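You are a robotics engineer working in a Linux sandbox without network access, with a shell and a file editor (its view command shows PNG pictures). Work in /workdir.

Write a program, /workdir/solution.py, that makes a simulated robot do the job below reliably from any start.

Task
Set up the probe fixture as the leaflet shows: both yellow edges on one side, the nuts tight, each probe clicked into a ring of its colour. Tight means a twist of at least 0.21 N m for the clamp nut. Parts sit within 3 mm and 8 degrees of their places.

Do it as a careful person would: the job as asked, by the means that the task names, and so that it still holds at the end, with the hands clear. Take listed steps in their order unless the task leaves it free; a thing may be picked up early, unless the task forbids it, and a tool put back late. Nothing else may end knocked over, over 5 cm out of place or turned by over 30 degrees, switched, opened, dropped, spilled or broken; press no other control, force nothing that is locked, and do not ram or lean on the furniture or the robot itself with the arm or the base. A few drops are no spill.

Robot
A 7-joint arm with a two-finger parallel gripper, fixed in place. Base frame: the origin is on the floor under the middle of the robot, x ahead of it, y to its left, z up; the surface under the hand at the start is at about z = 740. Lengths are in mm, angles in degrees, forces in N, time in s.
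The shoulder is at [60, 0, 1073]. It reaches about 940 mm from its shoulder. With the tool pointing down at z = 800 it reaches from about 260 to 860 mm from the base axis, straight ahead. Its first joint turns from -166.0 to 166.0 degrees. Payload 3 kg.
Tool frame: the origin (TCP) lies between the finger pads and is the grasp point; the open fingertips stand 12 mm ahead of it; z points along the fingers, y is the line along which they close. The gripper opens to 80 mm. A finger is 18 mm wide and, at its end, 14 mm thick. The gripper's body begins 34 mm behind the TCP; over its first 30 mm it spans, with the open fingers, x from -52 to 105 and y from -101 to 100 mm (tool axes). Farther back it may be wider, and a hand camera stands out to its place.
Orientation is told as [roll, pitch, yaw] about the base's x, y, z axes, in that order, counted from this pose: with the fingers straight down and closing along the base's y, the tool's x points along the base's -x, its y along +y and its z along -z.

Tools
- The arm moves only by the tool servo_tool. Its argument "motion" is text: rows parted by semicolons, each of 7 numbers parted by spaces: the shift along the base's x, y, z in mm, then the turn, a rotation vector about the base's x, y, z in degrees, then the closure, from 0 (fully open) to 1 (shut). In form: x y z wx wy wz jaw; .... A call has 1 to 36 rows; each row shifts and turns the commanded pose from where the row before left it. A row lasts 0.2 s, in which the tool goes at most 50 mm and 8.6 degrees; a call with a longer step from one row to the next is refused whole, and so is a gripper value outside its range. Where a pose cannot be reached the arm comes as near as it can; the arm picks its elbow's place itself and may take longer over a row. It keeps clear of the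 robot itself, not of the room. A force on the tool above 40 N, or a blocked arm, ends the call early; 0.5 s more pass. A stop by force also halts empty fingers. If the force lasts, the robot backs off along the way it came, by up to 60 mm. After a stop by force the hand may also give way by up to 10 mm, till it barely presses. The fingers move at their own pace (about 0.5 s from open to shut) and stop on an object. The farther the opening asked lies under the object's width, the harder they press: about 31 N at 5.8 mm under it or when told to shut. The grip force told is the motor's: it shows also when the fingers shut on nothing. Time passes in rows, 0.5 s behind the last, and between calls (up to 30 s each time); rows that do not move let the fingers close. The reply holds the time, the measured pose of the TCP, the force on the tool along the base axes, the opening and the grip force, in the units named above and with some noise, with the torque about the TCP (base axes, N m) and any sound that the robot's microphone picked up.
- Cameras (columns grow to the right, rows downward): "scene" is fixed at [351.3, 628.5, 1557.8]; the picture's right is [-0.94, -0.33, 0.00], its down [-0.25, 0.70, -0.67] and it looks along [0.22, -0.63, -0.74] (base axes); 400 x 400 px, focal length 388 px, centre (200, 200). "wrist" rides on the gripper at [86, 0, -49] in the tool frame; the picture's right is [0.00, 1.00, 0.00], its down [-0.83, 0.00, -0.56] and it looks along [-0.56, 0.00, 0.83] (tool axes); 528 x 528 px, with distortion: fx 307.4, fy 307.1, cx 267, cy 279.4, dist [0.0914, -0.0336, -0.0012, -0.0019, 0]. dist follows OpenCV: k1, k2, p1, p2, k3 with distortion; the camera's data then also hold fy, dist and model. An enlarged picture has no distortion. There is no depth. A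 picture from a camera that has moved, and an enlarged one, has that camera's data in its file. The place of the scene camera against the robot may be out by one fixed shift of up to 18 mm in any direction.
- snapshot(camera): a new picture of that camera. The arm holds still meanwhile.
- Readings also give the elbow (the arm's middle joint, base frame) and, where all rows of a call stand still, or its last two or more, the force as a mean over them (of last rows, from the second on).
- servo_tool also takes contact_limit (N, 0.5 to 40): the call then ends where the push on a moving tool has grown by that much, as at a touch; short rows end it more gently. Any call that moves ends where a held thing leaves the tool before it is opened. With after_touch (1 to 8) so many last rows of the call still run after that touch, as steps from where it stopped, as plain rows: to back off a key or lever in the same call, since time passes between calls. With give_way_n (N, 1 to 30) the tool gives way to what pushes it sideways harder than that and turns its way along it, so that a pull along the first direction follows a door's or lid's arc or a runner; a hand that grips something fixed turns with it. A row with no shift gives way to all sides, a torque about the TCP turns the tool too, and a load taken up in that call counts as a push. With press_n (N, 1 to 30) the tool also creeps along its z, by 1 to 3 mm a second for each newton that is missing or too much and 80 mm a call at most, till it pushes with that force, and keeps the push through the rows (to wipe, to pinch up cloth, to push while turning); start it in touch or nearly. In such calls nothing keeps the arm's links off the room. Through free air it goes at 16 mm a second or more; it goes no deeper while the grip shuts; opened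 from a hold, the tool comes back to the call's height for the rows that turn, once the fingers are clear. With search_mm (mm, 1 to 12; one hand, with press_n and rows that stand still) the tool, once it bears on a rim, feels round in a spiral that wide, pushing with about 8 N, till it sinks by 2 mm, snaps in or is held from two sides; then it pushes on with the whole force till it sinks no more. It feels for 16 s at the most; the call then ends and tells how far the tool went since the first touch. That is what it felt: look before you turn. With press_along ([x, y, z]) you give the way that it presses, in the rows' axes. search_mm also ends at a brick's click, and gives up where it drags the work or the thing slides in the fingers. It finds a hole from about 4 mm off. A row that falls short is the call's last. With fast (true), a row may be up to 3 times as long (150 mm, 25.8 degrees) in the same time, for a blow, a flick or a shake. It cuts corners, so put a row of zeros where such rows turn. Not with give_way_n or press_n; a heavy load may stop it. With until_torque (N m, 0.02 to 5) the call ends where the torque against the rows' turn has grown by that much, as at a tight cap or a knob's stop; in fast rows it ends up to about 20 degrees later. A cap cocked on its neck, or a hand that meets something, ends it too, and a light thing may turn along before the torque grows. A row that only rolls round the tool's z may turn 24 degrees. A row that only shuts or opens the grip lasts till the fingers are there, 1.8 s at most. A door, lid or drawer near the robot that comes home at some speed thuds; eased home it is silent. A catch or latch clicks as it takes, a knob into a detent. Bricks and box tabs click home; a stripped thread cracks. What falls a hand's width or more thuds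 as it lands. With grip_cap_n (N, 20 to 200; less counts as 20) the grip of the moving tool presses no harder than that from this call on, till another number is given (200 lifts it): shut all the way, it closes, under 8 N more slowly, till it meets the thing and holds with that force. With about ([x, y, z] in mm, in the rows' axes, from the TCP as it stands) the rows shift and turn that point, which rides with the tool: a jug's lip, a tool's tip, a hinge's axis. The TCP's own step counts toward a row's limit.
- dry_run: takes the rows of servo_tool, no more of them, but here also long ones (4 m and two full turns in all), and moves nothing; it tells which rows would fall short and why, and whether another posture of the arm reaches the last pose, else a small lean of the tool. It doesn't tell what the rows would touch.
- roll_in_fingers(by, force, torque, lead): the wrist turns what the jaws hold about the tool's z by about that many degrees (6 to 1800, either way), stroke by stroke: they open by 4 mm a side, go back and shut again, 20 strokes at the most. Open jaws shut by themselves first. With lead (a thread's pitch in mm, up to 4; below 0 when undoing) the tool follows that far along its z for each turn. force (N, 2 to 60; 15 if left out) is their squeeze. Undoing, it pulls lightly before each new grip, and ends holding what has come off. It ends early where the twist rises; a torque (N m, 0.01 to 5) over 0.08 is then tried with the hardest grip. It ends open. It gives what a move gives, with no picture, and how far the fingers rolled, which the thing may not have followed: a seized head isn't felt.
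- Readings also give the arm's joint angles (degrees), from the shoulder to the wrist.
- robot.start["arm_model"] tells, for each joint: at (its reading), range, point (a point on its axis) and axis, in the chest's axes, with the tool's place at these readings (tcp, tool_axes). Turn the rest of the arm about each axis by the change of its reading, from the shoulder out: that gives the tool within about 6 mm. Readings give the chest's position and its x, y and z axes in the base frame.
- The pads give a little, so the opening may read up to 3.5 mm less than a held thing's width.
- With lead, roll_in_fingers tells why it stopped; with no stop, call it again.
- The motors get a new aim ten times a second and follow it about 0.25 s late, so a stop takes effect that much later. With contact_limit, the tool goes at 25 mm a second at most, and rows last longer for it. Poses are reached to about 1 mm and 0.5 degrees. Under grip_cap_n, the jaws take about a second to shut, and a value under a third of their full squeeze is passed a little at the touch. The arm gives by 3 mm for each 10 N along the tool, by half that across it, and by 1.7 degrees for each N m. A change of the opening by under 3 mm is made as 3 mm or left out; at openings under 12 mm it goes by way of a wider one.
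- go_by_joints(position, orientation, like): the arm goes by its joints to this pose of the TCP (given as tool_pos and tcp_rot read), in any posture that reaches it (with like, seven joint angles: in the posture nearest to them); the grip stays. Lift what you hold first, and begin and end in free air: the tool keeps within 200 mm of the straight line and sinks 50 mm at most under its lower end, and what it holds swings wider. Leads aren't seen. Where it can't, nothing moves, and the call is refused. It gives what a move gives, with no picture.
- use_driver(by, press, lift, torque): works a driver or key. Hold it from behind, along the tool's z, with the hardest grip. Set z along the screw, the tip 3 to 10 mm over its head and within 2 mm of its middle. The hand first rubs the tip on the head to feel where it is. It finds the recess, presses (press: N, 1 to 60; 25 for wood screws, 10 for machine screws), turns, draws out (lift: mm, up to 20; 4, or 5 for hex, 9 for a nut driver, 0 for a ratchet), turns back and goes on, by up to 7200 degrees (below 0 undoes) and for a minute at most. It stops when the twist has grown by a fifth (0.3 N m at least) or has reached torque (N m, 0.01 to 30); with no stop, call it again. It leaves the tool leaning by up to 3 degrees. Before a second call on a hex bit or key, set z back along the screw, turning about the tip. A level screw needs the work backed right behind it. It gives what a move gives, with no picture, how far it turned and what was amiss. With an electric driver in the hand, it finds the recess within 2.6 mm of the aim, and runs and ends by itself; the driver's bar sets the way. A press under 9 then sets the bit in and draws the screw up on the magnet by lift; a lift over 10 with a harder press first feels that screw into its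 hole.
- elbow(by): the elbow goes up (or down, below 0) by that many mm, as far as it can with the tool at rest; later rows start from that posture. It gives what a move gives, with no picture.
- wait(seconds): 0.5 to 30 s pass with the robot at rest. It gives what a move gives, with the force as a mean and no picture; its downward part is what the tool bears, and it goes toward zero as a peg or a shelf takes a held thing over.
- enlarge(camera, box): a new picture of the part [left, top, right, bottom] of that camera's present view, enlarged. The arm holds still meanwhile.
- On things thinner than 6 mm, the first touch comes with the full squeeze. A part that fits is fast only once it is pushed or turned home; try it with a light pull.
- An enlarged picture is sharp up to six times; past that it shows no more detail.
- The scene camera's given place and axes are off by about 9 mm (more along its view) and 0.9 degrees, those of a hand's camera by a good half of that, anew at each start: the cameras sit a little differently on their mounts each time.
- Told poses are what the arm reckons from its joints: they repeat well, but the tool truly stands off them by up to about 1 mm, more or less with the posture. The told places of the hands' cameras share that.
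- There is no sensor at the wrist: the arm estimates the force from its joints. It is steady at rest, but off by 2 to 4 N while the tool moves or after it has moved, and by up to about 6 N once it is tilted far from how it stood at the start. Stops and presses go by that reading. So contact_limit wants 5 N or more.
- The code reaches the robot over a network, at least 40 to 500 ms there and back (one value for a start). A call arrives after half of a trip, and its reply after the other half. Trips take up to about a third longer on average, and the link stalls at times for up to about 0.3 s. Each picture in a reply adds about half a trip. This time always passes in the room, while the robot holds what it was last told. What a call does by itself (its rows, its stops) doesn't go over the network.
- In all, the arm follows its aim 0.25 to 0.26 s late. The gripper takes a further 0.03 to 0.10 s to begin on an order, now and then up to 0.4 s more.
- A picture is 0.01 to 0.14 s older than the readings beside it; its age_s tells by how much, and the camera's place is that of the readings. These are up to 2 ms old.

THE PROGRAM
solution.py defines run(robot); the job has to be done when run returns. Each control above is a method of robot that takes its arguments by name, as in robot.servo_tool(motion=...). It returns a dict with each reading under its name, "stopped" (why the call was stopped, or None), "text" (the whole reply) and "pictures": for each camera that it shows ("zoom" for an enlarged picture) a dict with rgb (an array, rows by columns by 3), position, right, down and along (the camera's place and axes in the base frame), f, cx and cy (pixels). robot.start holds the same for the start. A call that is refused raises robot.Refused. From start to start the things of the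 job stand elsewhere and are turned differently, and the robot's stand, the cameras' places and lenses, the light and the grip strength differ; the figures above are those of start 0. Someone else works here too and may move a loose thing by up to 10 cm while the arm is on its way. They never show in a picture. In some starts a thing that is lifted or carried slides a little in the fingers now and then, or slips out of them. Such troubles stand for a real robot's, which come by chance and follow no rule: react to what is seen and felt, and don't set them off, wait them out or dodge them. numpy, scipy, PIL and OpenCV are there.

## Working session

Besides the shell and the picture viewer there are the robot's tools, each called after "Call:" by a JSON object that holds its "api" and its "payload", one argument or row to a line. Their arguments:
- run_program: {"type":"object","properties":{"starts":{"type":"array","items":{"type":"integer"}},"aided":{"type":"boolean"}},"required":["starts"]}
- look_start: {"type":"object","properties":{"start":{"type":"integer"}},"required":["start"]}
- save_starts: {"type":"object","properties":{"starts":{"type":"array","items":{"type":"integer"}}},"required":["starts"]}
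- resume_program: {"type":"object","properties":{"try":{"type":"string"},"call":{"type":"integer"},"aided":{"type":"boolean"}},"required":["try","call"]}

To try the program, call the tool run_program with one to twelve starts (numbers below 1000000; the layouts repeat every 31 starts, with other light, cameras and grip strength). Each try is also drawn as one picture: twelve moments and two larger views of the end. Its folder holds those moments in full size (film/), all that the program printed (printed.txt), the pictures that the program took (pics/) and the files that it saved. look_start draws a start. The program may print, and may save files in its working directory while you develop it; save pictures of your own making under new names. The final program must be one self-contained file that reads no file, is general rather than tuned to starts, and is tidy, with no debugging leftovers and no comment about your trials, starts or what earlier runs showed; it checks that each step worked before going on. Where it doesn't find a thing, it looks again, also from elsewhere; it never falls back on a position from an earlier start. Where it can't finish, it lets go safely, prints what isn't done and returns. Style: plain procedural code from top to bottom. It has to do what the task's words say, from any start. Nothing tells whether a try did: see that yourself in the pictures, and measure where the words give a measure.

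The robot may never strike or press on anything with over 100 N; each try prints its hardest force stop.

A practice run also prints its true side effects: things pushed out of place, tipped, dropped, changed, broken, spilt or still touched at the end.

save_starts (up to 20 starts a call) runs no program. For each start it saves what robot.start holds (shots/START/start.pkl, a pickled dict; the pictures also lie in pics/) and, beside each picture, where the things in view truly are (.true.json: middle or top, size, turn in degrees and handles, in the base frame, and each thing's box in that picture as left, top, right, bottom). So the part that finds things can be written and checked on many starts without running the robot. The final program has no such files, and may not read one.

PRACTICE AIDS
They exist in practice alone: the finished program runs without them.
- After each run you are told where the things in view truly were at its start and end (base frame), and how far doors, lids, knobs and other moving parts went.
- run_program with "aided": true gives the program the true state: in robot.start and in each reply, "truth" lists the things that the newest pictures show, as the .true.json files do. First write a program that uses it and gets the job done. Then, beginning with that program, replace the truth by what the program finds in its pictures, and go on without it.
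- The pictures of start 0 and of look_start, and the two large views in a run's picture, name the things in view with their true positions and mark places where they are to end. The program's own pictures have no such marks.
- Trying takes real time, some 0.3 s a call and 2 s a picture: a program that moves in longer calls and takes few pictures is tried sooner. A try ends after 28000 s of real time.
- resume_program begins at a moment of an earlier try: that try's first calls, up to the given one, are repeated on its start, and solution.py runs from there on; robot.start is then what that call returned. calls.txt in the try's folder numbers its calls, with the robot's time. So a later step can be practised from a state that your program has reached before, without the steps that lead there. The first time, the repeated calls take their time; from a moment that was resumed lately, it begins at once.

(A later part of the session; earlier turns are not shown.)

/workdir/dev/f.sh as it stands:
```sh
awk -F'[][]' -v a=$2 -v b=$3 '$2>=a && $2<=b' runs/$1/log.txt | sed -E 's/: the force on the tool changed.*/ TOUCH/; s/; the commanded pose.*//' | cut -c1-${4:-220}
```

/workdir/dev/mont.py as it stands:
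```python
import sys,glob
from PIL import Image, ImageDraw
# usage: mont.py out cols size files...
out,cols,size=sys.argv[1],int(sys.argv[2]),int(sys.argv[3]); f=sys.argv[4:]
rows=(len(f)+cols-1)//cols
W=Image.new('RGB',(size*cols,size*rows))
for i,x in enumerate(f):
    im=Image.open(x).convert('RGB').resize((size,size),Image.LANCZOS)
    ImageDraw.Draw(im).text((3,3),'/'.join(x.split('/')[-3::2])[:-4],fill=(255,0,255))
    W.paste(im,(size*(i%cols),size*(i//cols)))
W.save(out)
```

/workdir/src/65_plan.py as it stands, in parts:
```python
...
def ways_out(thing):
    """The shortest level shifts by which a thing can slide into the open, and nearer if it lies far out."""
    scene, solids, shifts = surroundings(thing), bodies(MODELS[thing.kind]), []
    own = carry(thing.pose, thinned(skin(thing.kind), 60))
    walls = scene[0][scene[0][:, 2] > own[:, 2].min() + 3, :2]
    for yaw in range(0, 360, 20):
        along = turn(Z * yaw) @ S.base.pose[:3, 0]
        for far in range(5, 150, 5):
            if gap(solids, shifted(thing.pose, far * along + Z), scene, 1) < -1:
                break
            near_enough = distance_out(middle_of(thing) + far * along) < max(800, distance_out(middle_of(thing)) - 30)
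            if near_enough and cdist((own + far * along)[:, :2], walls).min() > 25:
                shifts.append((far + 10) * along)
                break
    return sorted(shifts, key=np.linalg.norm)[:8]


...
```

```bash
cd /workdir; sed -i 's/shifted(thing.pose, far \* along + Z), scene, 1) < -1:/shifted(thing.pose, far * along + 3 * Z), scene, 1) < -1.5:/' src/65_plan.py; grep -H -i "force" runs/032_start*/log.txt | grep -v roll_in | grep -iv 'mean force' | cut -c1-260; bash dev/f.sh 032_start11 372 470 170 | head -90
```

```text
runs/032_start1/log.txt:[55]    servo_tool {'contact_limit': 8} z 753.5 F [0.3, 0.6, 2.8] w 19.8 stopped in row 7: the force on the tool changed by as much as was asked; the commanded pose now lies on the row's line, as far along as the tool got
runs/032_start1/log.txt:[106]    servo_tool {'contact_limit': 8} z 770.9 F [0.8, -0.1, 1.2] w 73.8 stopped in row 3: the force on the tool changed by as much as was asked; the commanded pose now lies on the row's line, as far along as the tool got
runs/032_start1/log.txt:[159]    servo_tool {'contact_limit': 8} z 912.2 F [-0.2, -0.6, 3.0] w 16.2 stopped in row 7: the force on the tool changed by as much as was asked; the commanded pose now lies on the row's line, as far along as the tool got
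runs/032_start1/log.txt:[161]    servo_tool {'contact_limit': 8} z 818.7 F [0.9, 2.7, 3.3] w 16.2 stopped in row 27: the force on the tool changed by as much as was asked; the commanded pose now lies on the row's line, as far along as the tool got
runs/032_start1/log.txt:[189]    servo_tool {'contact_limit': 8} z 893.4 F [-0.2, 1.7, 0.3] w 16.2 stopped in row 5: the force on the tool changed by as much as was asked; the commanded pose now lies on the row's line, as far along as the tool got
runs/032_start1/log.txt:[262]    servo_tool {'contact_limit': 8} z 841.5 F [-1.2, 1.5, 2.9] w 55.9 stopped in row 5: the force on the tool changed by as much as was asked; the commanded pose now lies on the row's line, as far along as the tool got
runs/032_start1/log.txt:[263]    servo_tool {'contact_limit': 8} z 841.5 F [-1.7, 1.4, 3.3] w 55.9 stopped in row 3: the force on the tool changed by as much as was asked; the commanded pose now lies on the row's line, as far along as the tool got
runs/032_start1/log.txt:[315]    servo_tool {'contact_limit': 8} z 862.4 F [-0.7, 0.3, 2.0] w 27.4 stopped in row 7: the force on the tool changed by as much as was asked; the commanded pose now lies on the row's line, as far along as the tool got
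runs/032_start1/log.txt:[317]    servo_tool {'contact_limit': 8} z 856.3 F [-2.2, 0.3, 3.8] w 27.3 stopped in row 2: the force on the tool changed by as much as was asked; the commanded pose now lies on the row's line, as far along as the tool got
runs/032_start1/log.txt:[362]    servo_tool {'contact_limit': 8} z 856.9 F [-0.5, 0.5, 2.7] w 25.6 stopped in row 2: the force on the tool changed by as much as was asked; the commanded pose now lies on the row's line, as far along as the tool got
runs/032_start1/log.txt:[477]    servo_tool {'contact_limit': 8} z 871.9 F [0.6, 4.6, 0.8] w 10.8 stopped in row 7: the force on the tool changed by as much as was asked; the commanded pose now lies on the row's line, as far along as the tool got
runs/032_start1/log.txt:[478]    servo_tool {'contact_limit': 8} z 871.9 F [-0.1, 4.5, 1.1] w 10.8 stopped in row 2: the force on the tool changed by as much as was asked; the commanded pose now lies on the row's line, as far along as the tool got
runs/032_start1/log.txt:[487]    servo_tool {'contact_limit': 8} z 876.4 F [0.1, 1.6, 0.3] w 10.8 stopped in row 6: the force on the tool changed by as much as was asked; the commanded pose now lies on the row's line, as far along as the tool got
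runs/032_start1/log.txt:[488]    servo_tool {'contact_limit': 8} z 876.4 F [0.0, 1.7, 0.0] w 10.8 stopped in row 4: the force on the tool changed by as much as was asked; the commanded pose now lies on the row's line, as far along as the tool got
runs/032_start1/log.txt:[490]    servo_tool {'contact_limit': 8} z 876.6 F [0.1, 1.1, -0.2] w 10.8 stopped in row 5: the force on the tool changed by as much as was asked; the commanded pose now lies on the row's line, as far along as the tool got
runs/032_start1/log.txt:[491]    servo_tool {'contact_limit': 8} z 876.6 F [-0.3, 1.5, 0.0] w 10.8 stopped in row 3: the force on the tool changed by as much as was asked; the commanded pose now lies on the row's line, as far along as the tool got
runs/032_start1/log.txt:[497]    servo_tool {'contact_limit': 24.0} z 857.7 F [-3.8, 3.4, 6.8] w 10.8 heard: snap | stopped in row 9: the force on the tool changed by as much as was asked; the commanded pose now lies on the row's line, as far along as the tool
runs/032_start1/log.txt:[548]    servo_tool {'contact_limit': 24.0} z 855.9 F [-0.4, 4.9, 4.0] w 10.8 heard: snap | stopped in row 9: the force on the tool changed by as much as was asked; the commanded pose now lies on the row's line, as far along as the tool
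runs/032_start1/log.txt:[600]    servo_tool {'contact_limit': 24.0} z 852.8 F [-1.5, -0.7, 2.8] w 10.8 heard: snap | stopped in row 9: the force on the tool changed by as much as was asked; the commanded pose now lies on the row's line, as far along as the too
runs/032_start1/log.txt:[649]    servo_tool {'contact_limit': 8} z 875.1 F [-0.7, 2.5, 1.2] w 10.7 stopped in row 6: the force on the tool changed by as much as was asked; the commanded pose now lies on the row's line, as far along as the tool got
runs/032_start1/log.txt:[650]    servo_tool {'contact_limit': 8} z 875.1 F [-1.0, 2.3, 0.9] w 10.7 stopped in row 4: the force on the tool changed by as much as was asked; the commanded pose now lies on the row's line, as far along as the tool got
runs/032_start1/log.txt:[658]    servo_tool {'contact_limit': 8} z 875.5 F [-0.2, 2.1, -0.5] w 10.7 stopped in row 7: the force on the tool changed by as much as was asked; the commanded pose now lies on the row's line, as far along as the tool got
runs/032_start1/log.txt:[659]    servo_tool {'contact_limit': 8} z 875.5 F [-1.5, 2.5, 0.0] w 10.7 stopped in row 4: the force on the tool changed by as much as was asked; the commanded pose now lies on the row's line, as far along as the tool got
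runs/032_start1/log.txt:[663]    servo_tool {'contact_limit': 8} z 875.5 F [-0.6, 2.3, 1.1] w 10.7 stopped in row 6: the force on the tool changed by as much as was asked; the commanded pose now lies on the row's line, as far along as the tool got
runs/032_start1/log.txt:[664]    servo_tool {'contact_limit': 8} z 875.5 F [-1.2, 3.0, 1.5] w 10.7 stopped in row 4: the force on the tool changed by as much as was asked; the commanded pose now lies on the row's line, as far along as the tool got
runs/032_start1/log.txt:[669]    servo_tool {'contact_limit': 8} z 875.5 F [-0.8, 2.1, 0.7] w 10.7 stopped in row 6: the force on the tool changed by as much as was asked; the commanded pose now lies on the row's line, as far along as the tool got
runs/032_start1/log.txt:[670]    servo_tool {'contact_limit': 8} z 875.5 F [-0.7, 2.0, 0.2] w 10.7 stopped in row 4: the force on the tool changed by as much as was asked; the commanded pose now lies on the row's line, as far along as the tool got
runs/032_start1/log.txt:[724]    servo_tool {'contact_limit': 24.0} z 854.1 F [-0.2, 0.6, 1.9] w 10.8 heard: snap | stopped in row 10: the force on the tool changed by as much as was asked; the commanded pose now lies on the row's line, as far along as the too
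runs/032_start1/log.txt:[856]    servo_tool {'contact_limit': 30.0} z 871.8 F [-2.5, 0.7, 7.6] w 0.0 stops so far: 1, the hardest at 42 N | stopped in row 6: the force on the tool passed its limit at 42 N (the readings are from after the stop); the commanded p
runs/032_start11/log.txt:[56]    servo_tool {'contact_limit': 8} z 781.5 F [-0.6, 0.8, 0.0] w 73.7 stopped in row 7: the force on the tool changed by as much as was asked; the commanded pose now lies on the row's line, as far along as the tool got
runs/032_start11/log.txt:[161]    servo_tool {'contact_limit': 8} z 819.6 F [-0.2, 1.2, 1.6] w 16.3 stopped in row 27: the force on the tool changed by as much as was asked; the commanded pose now lies on the row's line, as far along as the tool got
runs/032_start11/log.txt:[218]    servo_tool {'contact_limit': 8} z 851.4 F [-1.3, 2.0, 0.8] w 55.9 stopped in row 6: the force on the tool changed by as much as was asked; the commanded pose now lies on the row's line, as far along as the tool got
runs/032_start11/log.txt:[219]    servo_tool {'contact_limit': 8} z 851.4 F [-0.9, 1.4, 0.5] w 55.9 stopped in row 3: the force on the tool changed by as much as was asked; the commanded pose now lies on the row's line, as far along as the tool got
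runs/032_start11/log.txt:[264]    servo_tool {'contact_limit': 8} z 862.9 F [-0.3, -3.0, -0.1] w 27.0 stopped in row 6: the force on the tool changed by as much as was asked; the commanded pose now lies on the row's line, as far along as the tool got
runs/032_start11/log.txt:[266]    servo_tool {'contact_limit': 8} z 857.6 F [-0.6, -1.7, 1.0] w 27.0 stopped in row 2: the force on the tool changed by as much as was asked; the commanded pose now lies on the row's line, as far along as the tool got
runs/032_start11/log.txt:[300]    servo_tool {'contact_limit': 8} z 858.7 F [-1.2, -2.8, -1.2] w 25.5 stopped in row 2: the force on the tool changed by as much as was asked; the commanded pose now lies on the row's line, as far along as the tool got
runs/032_start11/log.txt:[365]    servo_tool {'contact_limit': 8} z 765.5 F [-0.1, -0.4, -0.2] w 10.4 stopped in row 5: the force on the tool changed by as much as was asked; the commanded pose now lies on the row's line, as far along as the tool got
runs/032_start11/log.txt:[391]    servo_tool {'contact_limit': 8} z 870.9 F [0.9, -1.4, 0.3] w 10.6 stopped in row 7: the force on the tool changed by as much as was asked; the commanded pose now lies on the row's line, as far along as the tool got
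runs/032_start11/log.txt:[392]    servo_tool {'contact_limit': 8} z 870.9 F [1.7, 0.3, 0.0] w 10.6 stopped in row 3: the force on the tool changed by as much as was asked; the commanded pose now lies on the row's line, as far along as the tool got
runs/032_start11/log.txt:[401]    servo_tool {'contact_limit': 8} z 870.6 F [0.8, 0.5, 0.9] w 10.6 stopped in row 7: the force on the tool changed by as much as was asked; the commanded pose now lies on the row's line, as far along as the tool got
runs/032_start11/log.txt:[407]    servo_tool {'contact_limit': 8} z 870.8 F [-0.9, 0.0, -1.2] w 10.6 stopped in row 6: the force on the tool changed by as much as was asked; the commanded pose now lies on the row's line, as far along as the tool got
runs/032_start11/log.txt:[412]    servo_tool {'contact_limit': 8} z 870.5 F [-0.6, 1.0, 1.3] w 10.6 stopped in row 6: the force on the tool changed by as much as was asked; the commanded pose now lies on the row's line, as far along as the tool got
runs/032_start11/log.txt:[416]    servo_tool {'contact_limit': 8} z 870.5 F [-1.2, -0.1, 1.0] w 10.6 stopped in row 6: the force on the tool changed by as much as was asked; the commanded pose now lies on the row's line, as far along as the tool got
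runs/032_start11/log.txt:[417]    servo_tool {'contact_limit': 8} z 870.5 F [-1.0, 0.1, 1.2] w 10.6 stopped in row 3: the force on the tool changed by as much as was asked; the commanded pose now lies on the row's line, as far along as the tool got
runs/032_start11/log.txt:[420]    servo_tool {'contact_limit': 8} z 870.3 F [1.1, 0.5, 2.1] w 10.6 stopped in row 7: the force on the tool changed by as much as was asked; the commanded pose now lies on the row's line, as far along as the tool got
runs/032_start11/log.txt:[421]    servo_tool {'contact_limit': 8} z 870.3 F [1.3, 0.5, 1.9] w 10.6 stopped in row 3: the force on the tool changed by as much as was asked; the commanded pose now lies on the row's line, as far along as the tool got
runs/032_start11/log.txt:[426]    servo_tool {'contact_limit': 8} z 870.5 F [-1.4, 2.2, 3.0] w 10.6 stopped in row 7: the force on the tool changed by as much as was asked; the commanded pose now lies on the row's line, as far along as the tool got
runs/032_start11/log.txt:[427]    servo_tool {'contact_limit': 8} z 870.5 F [-1.3, 2.1, 3.0] w 10.6 stopped in row 3: the force on the tool changed by as much as was asked; the commanded pose now lies on the row's line, as far along as the tool got
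runs/032_start11/log.txt:[430]    servo_tool {'contact_limit': 8} z 870.4 F [0.7, 0.6, 0.4] w 10.6 stopped in row 7: the force on the tool changed by as much as was asked; the commanded pose now lies on the row's line, as far along as the tool got
runs/032_start11/log.txt:[431]    servo_tool {'contact_limit': 8} z 870.4 F [-0.5, 1.1, 0.9] w 10.6 stopped in row 3: the force on the tool changed by as much as was asked; the commanded pose now lies on the row's line, as far along as the tool got
runs/032_start11/log.txt:[440]    servo_tool {'contact_limit': 8} z 870.3 F [-0.4, 1.0, 1.0] w 10.6 stopped in row 7: the force on the tool changed by as much as was asked; the commanded pose now lies on the row's line, as far along as the tool got
runs/032_start11/log.txt:[441]    servo_tool {'contact_limit': 8} z 870.3 F [-0.4, 0.0, 1.7] w 10.6 stopped in row 3: the force on the tool changed by as much as was asked; the commanded pose now lies on the row's line, as far along as the tool got
runs/032_start11/log.txt:[444]    servo_tool {'contact_limit': 8} z 870.4 F [-0.1, 0.5, 0.9] w 10.6 stopped in row 3: the force on the tool changed by as much as was asked; the commanded pose now lies on the row's line, as far along as the tool got
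runs/032_start11/log.txt:[449]    servo_tool {'contact_limit': 8} z 870.4 F [-0.4, 1.6, 2.5] w 10.6 stopped in row 7: the force on the tool changed by as much as was asked; the commanded pose now lies on the row's line, as far along as the tool got
runs/032_start11/log.txt:[450]    servo_tool {'contact_limit': 8} z 870.3 F [0.0, 0.7, 1.4] w 10.6 stopped in row 3: the force on the tool changed by as much as was asked; the commanded pose now lies on the row's line, as far along as the tool got
runs/032_start11/log.txt:[452]    servo_tool {'contact_limit': 8} z 870.4 F [-0.8, 0.9, 0.5] w 10.6 stopped in row 7: the force on the tool changed by as much as was asked; the commanded pose now lies on the row's line, as far along as the tool got
runs/032_start11/log.txt:[458]    servo_tool {'contact_limit': 8} z 870.4 F [0.3, -0.5, 1.0] w 10.6 stopped in row 7: the force on the tool changed by as much as was asked; the commanded pose now lies on the row's line, as far along as the tool got
runs/032_start11/log.txt:[459]    servo_tool {'contact_limit': 8} z 870.3 F [1.3, -0.2, 0.5] w 10.6 stopped in row 3: the force on the tool changed by as much as was asked; the commanded pose now lies on the row's line, as far along as the tool got
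runs/032_start11/log.txt:[462]    servo_tool {'contact_limit': 8} z 870.3 F [-1.7, 0.2, 0.0] w 10.6 stopped in row 6: the force on the tool changed by as much as was asked; the commanded pose now lies on the row's line, as far along as the tool got
runs/032_start11/log.txt:[466]    servo_tool {'contact_limit': 8} z 870.2 F [-0.5, -1.1, 0.4] w 10.6 stopped in row 6: the force on the tool changed by as much as was asked; the commanded pose now lies on the row's line, as far along as the tool got
runs/032_start11/log.txt:[467]    servo_tool {'contact_limit': 8} z 870.2 F [-0.4, -1.2, 0.5] w 10.6 stopped in row 2: the force on the tool changed by as much as was asked; the commanded pose now lies on the row's line, as far along as the tool got
< truncated lines 62-72 >
... was asked; the commanded pose now lies on the row's line, as far along as the tool got
runs/032_start11/log.txt:[733]    servo_tool {'contact_limit': 8} z 879.5 F [0.0, -1.4, -2.4] w 10.4 stopped in row 5: the force on the tool changed by as much as was asked; the commanded pose now lies on the row's line, as far along as the tool got
runs/032_start11/log.txt:[734]    servo_tool {'contact_limit': 8} z 879.5 F [-0.5, -2.1, -2.3] w 10.4 stopped in row 5: the force on the tool changed by as much as was asked; the commanded pose now lies on the row's line, as far along as the tool got
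runs/032_start11/log.txt:[739]    servo_tool {'contact_limit': 8} z 879.5 F [1.6, -2.1, -3.0] w 10.4 stopped in row 5: the force on the tool changed by as much as was asked; the commanded pose now lies on the row's line, as far along as the tool got
runs/032_start11/log.txt:[740]    servo_tool {'contact_limit': 8} z 879.5 F [0.6, -1.7, -3.3] w 10.4 stopped in row 5: the force on the tool changed by as much as was asked; the commanded pose now lies on the row's line, as far along as the tool got
runs/032_start16/log.txt:[236]    servo_tool {'contact_limit': 8} z 901.2 F [0.8, 2.4, 0.4] w 16.6 stopped in row 6: the force on the tool changed by as much as was asked; the commanded pose now lies on the row's line, as far along as the tool got
runs/032_start16/log.txt:[237]    servo_tool {'contact_limit': 8} z 900.7 F [-0.1, 0.8, -0.4] w 16.6 stopped in row 3: the force on the tool changed by as much as was asked; the commanded pose now lies on the row's line, as far along as the tool got
runs/032_start16/log.txt:[294]    servo_tool {'contact_limit': 8} z 858.8 F [-1.5, 2.2, -0.2] w 56.0 stopped in row 6: the force on the tool changed by as much as was asked; the commanded pose now lies on the row's line, as far along as the tool got
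runs/032_start16/log.txt:[295]    servo_tool {'contact_limit': 8} z 858.5 F [-2.9, 3.4, -1.2] w 56.0 stopped in row 4: the force on the tool changed by as much as was asked; the commanded pose now lies on the row's line, as far along as the tool got
runs/032_start16/log.txt:[303]    servo_tool {'contact_limit': 8} z 840.1 F [-1.3, 1.7, 0.5] w 56.0 stopped in row 7: the force on the tool changed by as much as was asked; the commanded pose now lies on the row's line, as far along as the tool got
runs/032_start16/log.txt:[304]    servo_tool {'contact_limit': 8} z 839.6 F [-0.5, 0.3, -1.6] w 56.0 stopped in row 3: the force on the tool changed by as much as was asked; the commanded pose now lies on the row's line, as far along as the tool got
runs/032_start16/log.txt:[332]    servo_tool {'contact_limit': 8} z 860.0 F [0.6, 1.1, 1.6] w 27.5 stopped in row 2: the force on the tool changed by as much as was asked; the commanded pose now lies on the row's line, as far along as the tool got
runs/032_start16/log.txt:[403]    servo_tool {'contact_limit': 8} z 858.5 F [4.3, -1.0, 0.3] w 25.6 stopped in row 2: the force on the tool changed by as much as was asked; the commanded pose now lies on the row's line, as far along as the tool got
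runs/032_start16/log.txt:[465]    servo_tool {'contact_limit': 8} z 867.0 F [0.2, 0.8, 0.4] w 10.9 stopped in row 7: the force on the tool changed by as much as was asked; the commanded pose now lies on the row's line, as far along as the tool got
runs/032_start16/log.txt:[702]    servo_tool {'contact_limit': 8} z 755.8 F [-1.1, 1.2, -0.9] w 24.6 stops so far: 1, the hardest at 40 N | stopped in row 8: the force on the tool passed its limit at 40 N (the readings are from after the stop); the commanded p
runs/032_start24/log.txt:[225]    servo_tool {'contact_limit': 8} z 900.3 F [-0.1, -0.4, 1.3] w 16.2 stopped in row 5: the force on the tool changed by as much as was asked; the commanded pose now lies on the row's line, as far along as the tool got
runs/032_start24/log.txt:[226]    servo_tool {'contact_limit': 8} z 900.3 F [-0.9, -0.3, 1.7] w 16.2 stopped in row 3: the force on the tool changed by as much as was asked; the commanded pose now lies on the row's line, as far along as the tool got
runs/032_start24/log.txt:[257]    servo_tool {'contact_limit': 8} z 833.7 F [-0.5, -0.6, 1.5] w 55.9 stopped in row 7: the force on the tool changed by as much as was asked; the commanded pose now lies on the row's line, as far along as the tool got
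runs/032_start24/log.txt:[305]    servo_tool {'contact_limit': 8} z 857.5 F [-0.1, -0.6, -0.2] w 26.9 stopped in row 2: the force on the tool changed by as much as was asked; the commanded pose now lies on the row's line, as far along as the tool got
runs/032_start24/log.txt:[352]    servo_tool {'contact_limit': 8} z 858.4 F [0.3, -1.0, -0.3] w 25.4 stopped in row 2: the force on the tool changed by as much as was asked; the commanded pose now lies on the row's line, as far along as the tool got
runs/032_start24/log.txt:[509]    servo_tool {'contact_limit': 24.0} z 853.6 F [-0.2, -0.9, 2.9] w 10.7 heard: snap | stopped in row 9: the force on the tool changed by as much as was asked; the commanded pose now lies on the row's line, as far along as the to
runs/032_start24/log.txt:[535]    servo_tool {'contact_limit': 8} z 768.7 F [-1.4, -1.3, -0.3] w 17.7 stopped in row 8: the force on the tool changed by as much as was asked; the commanded pose now lies on the row's line, as far along as the tool got
runs/032_start24/log.txt:[743]    servo_tool {'contact_limit': 8} z 754.5 F [-1.6, -1.2, 0.6] w 10.4 stopped in row 7: the force on the tool changed by as much as was asked; the commanded pose now lies on the row's line, as far along as the tool got
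runs/032_start24/log.txt:[778]    servo_tool {'contact_limit': 24.0} z 872.0 F [-1.4, -2.3, 3.8] w 0.0 heard: snap | stopped in row 10: the force on the tool changed by as much as was asked; the commanded pose now lies on the row's line, as far along as the to
runs/032_start7/log.txt:[59]    servo_tool {'contact_limit': 8} z 771.6 F [0.6, 1.4, 2.6] w 73.8 stopped in row 3: the force on the tool changed by as much as was asked; the commanded pose now lies on the row's line, as far along as the tool got
runs/032_start7/log.txt:[86]    servo_tool {'contact_limit': 8} z 771.8 F [0.6, -2.0, 1.6] w 73.8 stopped in row 3: the force on the tool changed by as much as was asked; the commanded pose now lies on the row's line, as far along as the tool got
runs/032_start7/log.txt:[140]    servo_tool {'contact_limit': 8} z 900.8 F [1.1, -1.6, 0.9] w 17.1 stopped in row 6: the force on the tool changed by as much as was asked; the commanded pose now lies on the row's line, as far along as the tool got
runs/032_start7/log.txt:[203]    servo_tool {'contact_limit': 8} z 833.9 F [-1.5, 0.3, 3.0] w 56.0 stopped in row 7: the force on the tool changed by as much as was asked; the commanded pose now lies on the row's line, as far along as the tool got
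runs/032_start7/log.txt:[292]    servo_tool {'contact_limit': 8} z 859.4 F [-0.8, 1.1, 2.6] w 26.9 stopped in row 2: the force on the tool changed by as much as was asked; the commanded pose now lies on the row's line, as far along as the tool got
runs/032_start7/log.txt:[379]    servo_tool {'contact_limit': 8} z 762.4 F [1.0, -0.8, 2.3] w 16.4 stops so far: 1, the hardest at 40 N | stopped in row 9: the force on the tool passed its limit at 40 N (the readings are from after the stop); the commanded pos
runs/032_start7/log.txt:[480]    servo_tool {'contact_limit': 8} z 771.1 F [-0.5, -1.3, 3.7] w 7.3 stops so far: 1, the hardest at 40 N | stopped in row 10: the force on the tool changed by as much as was asked; the commanded pose now lies on the row's line, a
runs/032_start7/log.txt:[501]    servo_tool {'contact_limit': 8} z 768.6 F [0.3, 0.8, 0.7] w 7.3 stops so far: 1, the hardest at 40 N | stopped in row 9: the force on the tool changed by as much as was asked; the commanded pose now lies on the row's line, as f
runs/032_start7/log.txt:[654]    servo_tool {'contact_limit': 24.0} z 852.8 F [-0.3, 2.3, 5.6] w 10.8 heard: snap | stops so far: 1, the hardest at 40 N | stopped in row 9: the force on the tool changed by as much as was asked; the commanded pose now lies on t
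runs/032_start9/log.txt:[180]    servo_tool {'contact_limit': 8} z 844.4 F [0.2, 0.6, 2.4] w 55.9 stopped in row 5: the force on the tool changed by as much as was asked; the commanded pose now lies on the row's line, as far along as the tool got
runs/032_start9/log.txt:[181]    servo_tool {'contact_limit': 8} z 844.4 F [0.1, -0.6, 2.9] w 55.9 stopped in row 2: the force on the tool changed by as much as was asked; the commanded pose now lies on the row's line, as far along as the tool got
runs/032_start9/log.txt:[249]    servo_tool {'contact_limit': 8} z 861.3 F [-0.4, -3.0, 2.2] w 25.3 stopped in row 2: the force on the tool changed by as much as was asked; the commanded pose now lies on the row's line, as far along as the tool got
[372]    joints [16.599059543295745, 5, 0, 115, 0, 60, -62.0] [16.1, -9.6, 0.3, 134.4, 0.3, 55.1, -57.7] None
[374] examine probe grey True 0.54 [ -55.7 -118.8   -1.4] z[-0.8  -0.46  0.38] yaw-11.0
[374] pick probe cost 1.82 w 12 spare 9 hand [ -86.  -136.3   16.5] z[ 0.44  0.25 -0.86] yaw29.9 ->  [-30.6  20.4 114.2] z[-0.43 -0.43 -0.79] yaw45.0
[377]  fit confirm probe 0.65 d [ 0.75  0.33 -0.  ] w [-0.  0. -4.]
[377]  fit confirm probe 0.82 d [ 1.44 -1.14 -0.01] w [-0.   0.  -4.5]
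[380]  settle [0.42 0.07 0.16] [ 0.09 -0.38  0.08]
[381]    servo_tool {'contact_limit': 8} z 755.3 F [1.0, -1.1, -1.5] w 24.5 
[383]  picked w 10.6 F [-2.1, -2.3, -3.4] 31.1
[386]  fit measure_grip probe 0.74 d [-0.05 -0.01  0.23] w [ 0.1 -0.9 -0. ]
[386]  fit measure_grip probe 0.59 d [-1.41 -0.01 -1.53] w [ 0.1  1.  -0. ]
[386]  fit measure_grip probe 0.75 d [ 0.01 -0.02  0.3 ] w [ 0.1 -1.1 -0. ]
[386]  guide plate [-0.03 -0.3  -0.04] 0.99
[390]  settle [ 0.02 -0.08  0.37] [ 0.16 -0.31 -0.23]
[391]    servo_tool {'contact_limit': 8} z 870.9 F [0.9, -1.4, 0.3] w 10.6 stopped in row 7 TOUCH
[392]    servo_tool {'contact_limit': 8} z 870.9 F [1.7, 0.3, 0.0] w 10.6 stopped in row 3 TOUCH
[392]  sink False left 6.6 off [0.42 0.02]
[396]  fit measure_grip probe 0.75 d [-0.04 -0.04 -0.02] w [ 0.2 -1.  -0. ]
[396]  fit measure_grip probe 0.58 d [-1.15 -0.03 -1.69] w [ 0.2  0.4 -0. ]
[396]  fit measure_grip probe 0.75 d [-0.04 -0.04  0.  ] w [ 0.2 -1.  -0. ]
[396]  guide plate [ 0.08 -0.32 -0.12] 0.99
[400]  settle [0.77 0.26 0.52] [0.   0.18 0.21]
[401]    servo_tool {'contact_limit': 8} z 870.6 F [0.8, 0.5, 0.9] w 10.6 stopped in row 7 TOUCH
[402]    servo_tool {'contact_limit': 8} z 870.7 F [2.4, 2.2, 6.6] w 10.6 
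[402]  sink False left 6.4 off [ 0.67 -0.14]
[406]  settle [ 0.37 -0.14 -0.28] [-0.06  0.24  0.16]
[407]    servo_tool {'contact_limit': 8} z 870.8 F [-0.9, 0.0, -1.2] w 10.6 stopped in row 6 TOUCH
[408]    servo_tool {'contact_limit': 8} z 870.8 F [-1.5, -0.4, 4.9] w 10.6 
[408]  sink False left 6.5 off [0.17 0.06]
[411]  settle [ 0.12 -0.13 -0.28] [ 0.25  0.08 -0.17]
[412]    servo_tool {'contact_limit': 8} z 870.5 F [-0.6, 1.0, 1.3] w 10.6 stopped in row 6 TOUCH
[413]    servo_tool {'contact_limit': 8} z 870.4 F [-0.8, 0.8, 6.4] w 10.6 
[413]  sink False left 6.1 off [0.12 0.17]
[415]  settle [-0.18  0.17 -0.28] [ 0.09 -0.19  0.27]
[416]    servo_tool {'contact_limit': 8} z 870.5 F [-1.2, -0.1, 1.0] w 10.6 stopped in row 6 TOUCH
[417]    servo_tool {'contact_limit': 8} z 870.5 F [-1.0, 0.1, 1.2] w 10.6 stopped in row 3 TOUCH
[417]  sink False left 6.2 off [0.22 0.07]
[419]  settle [0.07 0.06 0.22] [ 0.21 -0.31 -0.14]
[420]    servo_tool {'contact_limit': 8} z 870.3 F [1.1, 0.5, 2.1] w 10.6 stopped in row 7 TOUCH
[421]    servo_tool {'contact_limit': 8} z 870.3 F [1.3, 0.5, 1.9] w 10.6 stopped in row 3 TOUCH
[421]  sink False left 6.0 off [ 0.17 -0.24]
[425]  settle [0.02 0.16 0.32] [ 0.02 -0.26 -0.13]
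[426]    servo_tool {'contact_limit': 8} z 870.5 F [-1.4, 2.2, 3.0] w 10.6 stopped in row 7 TOUCH
[427]    servo_tool {'contact_limit': 8} z 870.5 F [-1.3, 2.1, 3.0] w 10.6 stopped in row 3 TOUCH
[427]  sink False left 6.2 off [-0.08 -0.14]
[429]  settle [0.12 0.26 0.72] [-0.4   0.01 -0.18]
[430]    servo_tool {'contact_limit': 8} z 870.4 F [0.7, 0.6, 0.4] w 10.6 stopped in row 7 TOUCH
[431]    servo_tool {'contact_limit': 8} z 870.4 F [-0.5, 1.1, 0.9] w 10.6 stopped in row 3 TOUCH
[431]  sink False left 6.1 off [ 0.12 -0.04]
[435]  fit measure_grip probe 0.74 d [ 0.07 -0.04 -0.19] w [ 0.2 -0.7 -0. ]
[435]  fit measure_grip probe 0.54 d [-0.96 -0.04 -1.79] w [ 0.2  0.6 -0. ]
[435]  fit measure_grip probe 0.74 d [ 0.08 -0.04 -0.2 ] w [ 0.2 -0.7 -0. ]
[435]  guide plate [ 0.13 -0.08 -0.02] 0.98
[439]  settle [ 0.5  -0.23  0.28] [-0.07  0.06  0.24]
[440]    servo_tool {'contact_limit': 8} z 870.3 F [-0.4, 1.0, 1.0] w 10.6 stopped in row 7 TOUCH
[441]    servo_tool {'contact_limit': 8} z 870.3 F [-0.4, 0.0, 1.7] w 10.6 stopped in row 3 TOUCH
[441]  sink False left 6.0 off [-0.3   0.17]
[442]  settle [-0.3   0.17 -0.42] [-0.16 -0.14  0.09]
[443]    servo_tool {'contact_limit': 8} z 870.5 F [-1.5, 0.9, 5.8] w 10.6 
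[444]    servo_tool {'contact_limit': 8} z 870.4 F [-0.1, 0.5, 0.9] w 10.6 stopped in row 3 TOUCH
[444]  sink False left 6.1 off [0.3  0.07]
[448]  settle [-0.55 -0.16  0.48] [ 0.07 -0.37 -0.44]
[449]    servo_tool {'contact_limit': 8} z 870.4 F [-0.4, 1.6, 2.5] w 10.6 stopped in row 7 TOUCH
[450]    servo_tool {'contact_limit': 8} z 870.3 F [0.0, 0.7, 1.4] w 10.6 stopped in row 3 TOUCH
[450]  sink False left 6.0 off [-0.05 -0.06]
[451]  settle [-0.05  0.04  0.18] [-0.1  -0.2   0.03]
[452]    servo_tool {'contact_limit': 8} z 870.4 F [-0.8, 0.9, 0.5] w 10.6 stopped in row 7 TOUCH
[453]    servo_tool {'contact_limit': 8} z 870.4 F [-0.6, 1.1, 5.9] w 10.6 
[453]  sink False left 6.1 off [0.35 0.04]
[457]  settle [0.6  0.47 0.18] [ 0.13  0.14 -0.01]
[458]    servo_tool {'contact_limit': 8} z 870.4 F [0.3, -0.5, 1.0] w 10.6 stopped in row 7 TOUCH
[459]    servo_tool {'contact_limit': 8} z 870.3 F [1.3, -0.2, 0.5] w 10.6 stopped in row 3 TOUCH
[459]  sink False left 6.0 off [-0.4  -0.13]
[461]  settle [-0.05  0.01 -0.12] [-0.1  -0.2   0.03]
[462]    servo_tool {'contact_limit': 8} z 870.3 F [-1.7, 0.2, 0.0] w 10.6 stopped in row 6 TOUCH
[463]    servo_tool {'contact_limit': 8} z 870.2 F [-3.5, 0.2, 7.1] w 10.6 
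[463]  sink False left 5.9 off [0.05 0.11]
[465]  settle [ 0.25 -0.19 -0.22] [ 0.04 -0.06 -0.07]
[466]    servo_tool {'contact_limit': 8} z 870.2 F [-0.5, -1.1, 0.4] w 10.6 stopped in row 6 TOUCH
[467]    servo_tool {'contact_limit': 8} z 870.2 F [-0.4, -1.2, 0.5] w 10.6 stopped in row 2 TOUCH
[467]  sink False left 5.9 off [0.25 0.01]
[468] TROUBLE in insert the probe does not go in hand [-28.6  21.3 147. ] z[-0.4  -0.41 -0.82] yaw44.9 [-9.5, 34.5, 9.3, 96.8, 18.3, 76.1, -144.5]
```

```bash
cd /workdir; R=runs/032_start11; ls $R/o3[3-9]* $R/o4[0-9]* $R/o6[89]* $R/o7[0-4]* | sed 's/.*\///' | tr '\n' ' '; bash dev/f.sh 032_start11 336 374 150 | grep -v 'settle\|board'; bash dev/f.sh 032_start11 685 704 150 | grep -v 'settle\|board'; python dev/mont.py m.png 3 600 $R/o371_examine.jpg $R/o374_examine.jpg $R/o386_insert.jpg $R/o435_insert.jpg $R/o69?_insert.jpg $R/o70?_insert.jpg
```

```text
o331_confirm.jpg o342_examine.jpg o345_examine.jpg o349_follow_fixture.jpg o352_examine.jpg o355_examine.jpg o358_confirm.jpg o364_measure_grip.jpg o370_examine.jpg o374_examine.jpg o377_confirm.jpg o386_insert.jpg o386_measure_grip.jpg o396_insert.jpg o396_measure_grip.jpg o435_insert.jpg o435_measure_grip.jpg o472_measure_grip.jpg o478_survey.jpg o481_examine.jpg o484_examine.jpg o488_follow_fixture.jpg o491_examine.jpg o494_examine.jpg o497_confirm.jpg o685_examine.jpg o688_examine.jpg o691_confirm.jpg o697_insert.jpg o697_measure_grip.jpg o707_insert.jpg o707_measure_grip.jpg o744_insert.jpg o744_measure_grip.jpg [336]    servo_tool {} z 900.2 F [1.4, -0.8, -1.0] w 0.0 heard: thud | stopped in row 29: the held thing left the tool
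[336] TROUBLE in travel the arm did not get to its pose hand [ -83.1 -137.2  160.6] z[ 0.12  0.07 -0.99] yaw30.1 [23.0, -1.3, -7.7, 150.1, -14.9, 30.2
[345] examine probe grey True 0.91 [325.2 -25.2  13.4] z[-0.68 -0.73  0.  ] yaw82.4
[349]  fit follow_fixture plate 0.99 d [0.25 0.17 0.14] w [ 0.   0.  -0.1]
[355] examine probe grey True 0.85 [325.4 -25.   13.9] z[-0.68 -0.73 -0.01] yaw-147.0
[355] pick probe cost 5.57 w 12 spare 0.7 hand [307.7 -44.1  21.6] z[ 0.  0. -1.] yaw-132.7 ->  [ -78.5 -132.4   13.7] z[-0.  0. -1.] yaw-120.0
[358]  fit confirm probe 0.97 d [-0.4  -0.19  0.  ] w [0.  0.  0.1]
[358]  fit confirm probe 0.97 d [-0.4  -0.19  0.  ] w [0.  0.  0.2]
[359]    servo_tool {'contact_limit': 8} z 761.8 F [0.7, -0.5, 0.7] w 16.0 
[361]  picked w 10.8 F [0.8, -2.7, -1.8] 31.0
[364]  fit measure_grip probe 0.94 d [0.28 0.01 0.26] w [-0.   0.5 -0. ]
[365]    servo_tool {'contact_limit': 8} z 765.5 F [-0.1, -0.4, -0.2] w 10.4 stopped in row 5 TOUCH
[372]    joints [16.599059543295745, 5, 0, 115, 0, 60, -62.0] [16.1, -9.6, 0.3, 134.4, 0.3, 55.1, -57.7] None
[374] examine probe grey True 0.54 [ -55.7 -118.8   -1.4] z[-0.8  -0.46  0.38] yaw-11.0
[374] pick probe cost 1.82 w 12 spare 9 hand [ -86.  -136.3   16.5] z[ 0.44  0.25 -0.86] yaw29.9 ->  [-30.6  20.4 114.2] z[-0.43 -0.43 -0.79] yaw45.0
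[688] examine probe black True 0.89 [ -63.1 -111.9    6.1] z[-0.5  -0.87  0.  ] yaw-29.5
[688] pick probe cost 4.05 w 12 spare 9 hand [ -83.8 -147.7   16.5] z[ 0.35  0.61 -0.71] yaw60.0 ->  [ 40.3  -7.3 116.3] z[-0.5   0.5  -0.71] yaw-45.0
[691]  fit confirm probe 0.91 d [-0.28 -0.03 -0.  ] w [ 0.   0.  -0.1]
[691]  fit confirm probe 0.91 d [-0.28 -0.03 -0.  ] w [ 0.   0.  -0.1]
[692]    servo_tool {'contact_limit': 8} z 756.1 F [0.4, -3.7, -3.1] w 22.4 
[694]  picked w 10.8 F [1.7, -2.2, -5.2] 30.4
[697]  fit measure_grip probe 0.74 d [-0.9   0.07  2.15] w [-0.3 -2.8  0.1]
[697]  fit measure_grip probe 0.7 d [-3.03  0.06 -0.51] w [-0.3 -2.6  0.1]
[697]  fit measure_grip probe 0.74 d [-0.95  0.07  2.19] w [-0.3 -2.8  0.1]
[697]  guide plate [0.06 0.16 0.14] 0.92
[702]    servo_tool {'contact_limit': 8} z 873.6 F [1.0, -3.1, 0.7] w 10.4 
[703]    servo_tool {'contact_limit': 8} z 873.5 F [1.2, -3.0, -5.1] w 10.4 stopped in row 2 TOUCH
[703]  sink False left 5.7 off [-0.8  -0.48]Traceback (most recent call last):
  File "/workdir/dev/mont.py", line 8, in <module>
    im=Image.open(x).convert('RGB').resize((size,size),Image.LANCZOS)
       ~~~~~~~~~~^^^
    fp = builtins.open(filename, "rb")
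FileNotFoundError: [Errno 2] No such file or directory: 'runs/032_start11/o371_examine.jpg'
```

View /workdir/m.png

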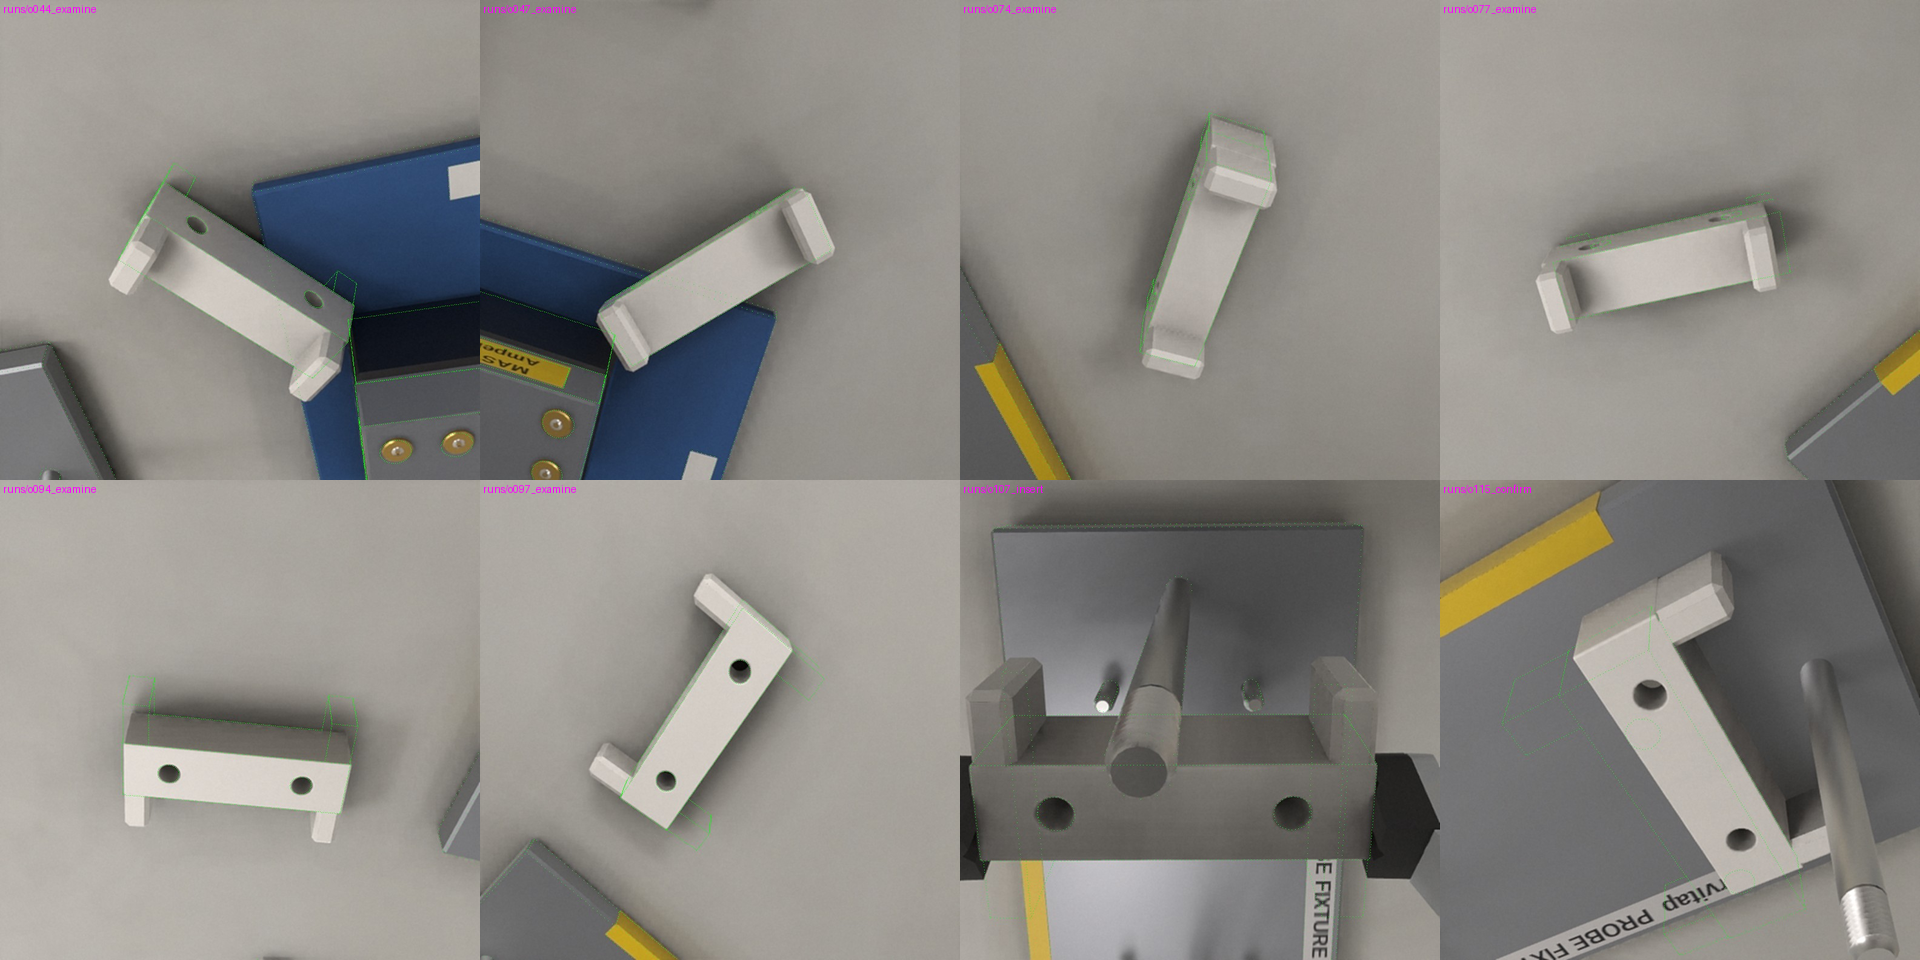

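```bash
cd /workdir; R=runs/032_start11; python dev/mont.py m.png 3 520 $R/o364_measure_grip.jpg $R/o370_examine.jpg $R/o374_examine.jpg $R/o386_insert.jpg $R/o697_insert.jpg $R/o707_insert.jpg
```

```text
(no output)
```

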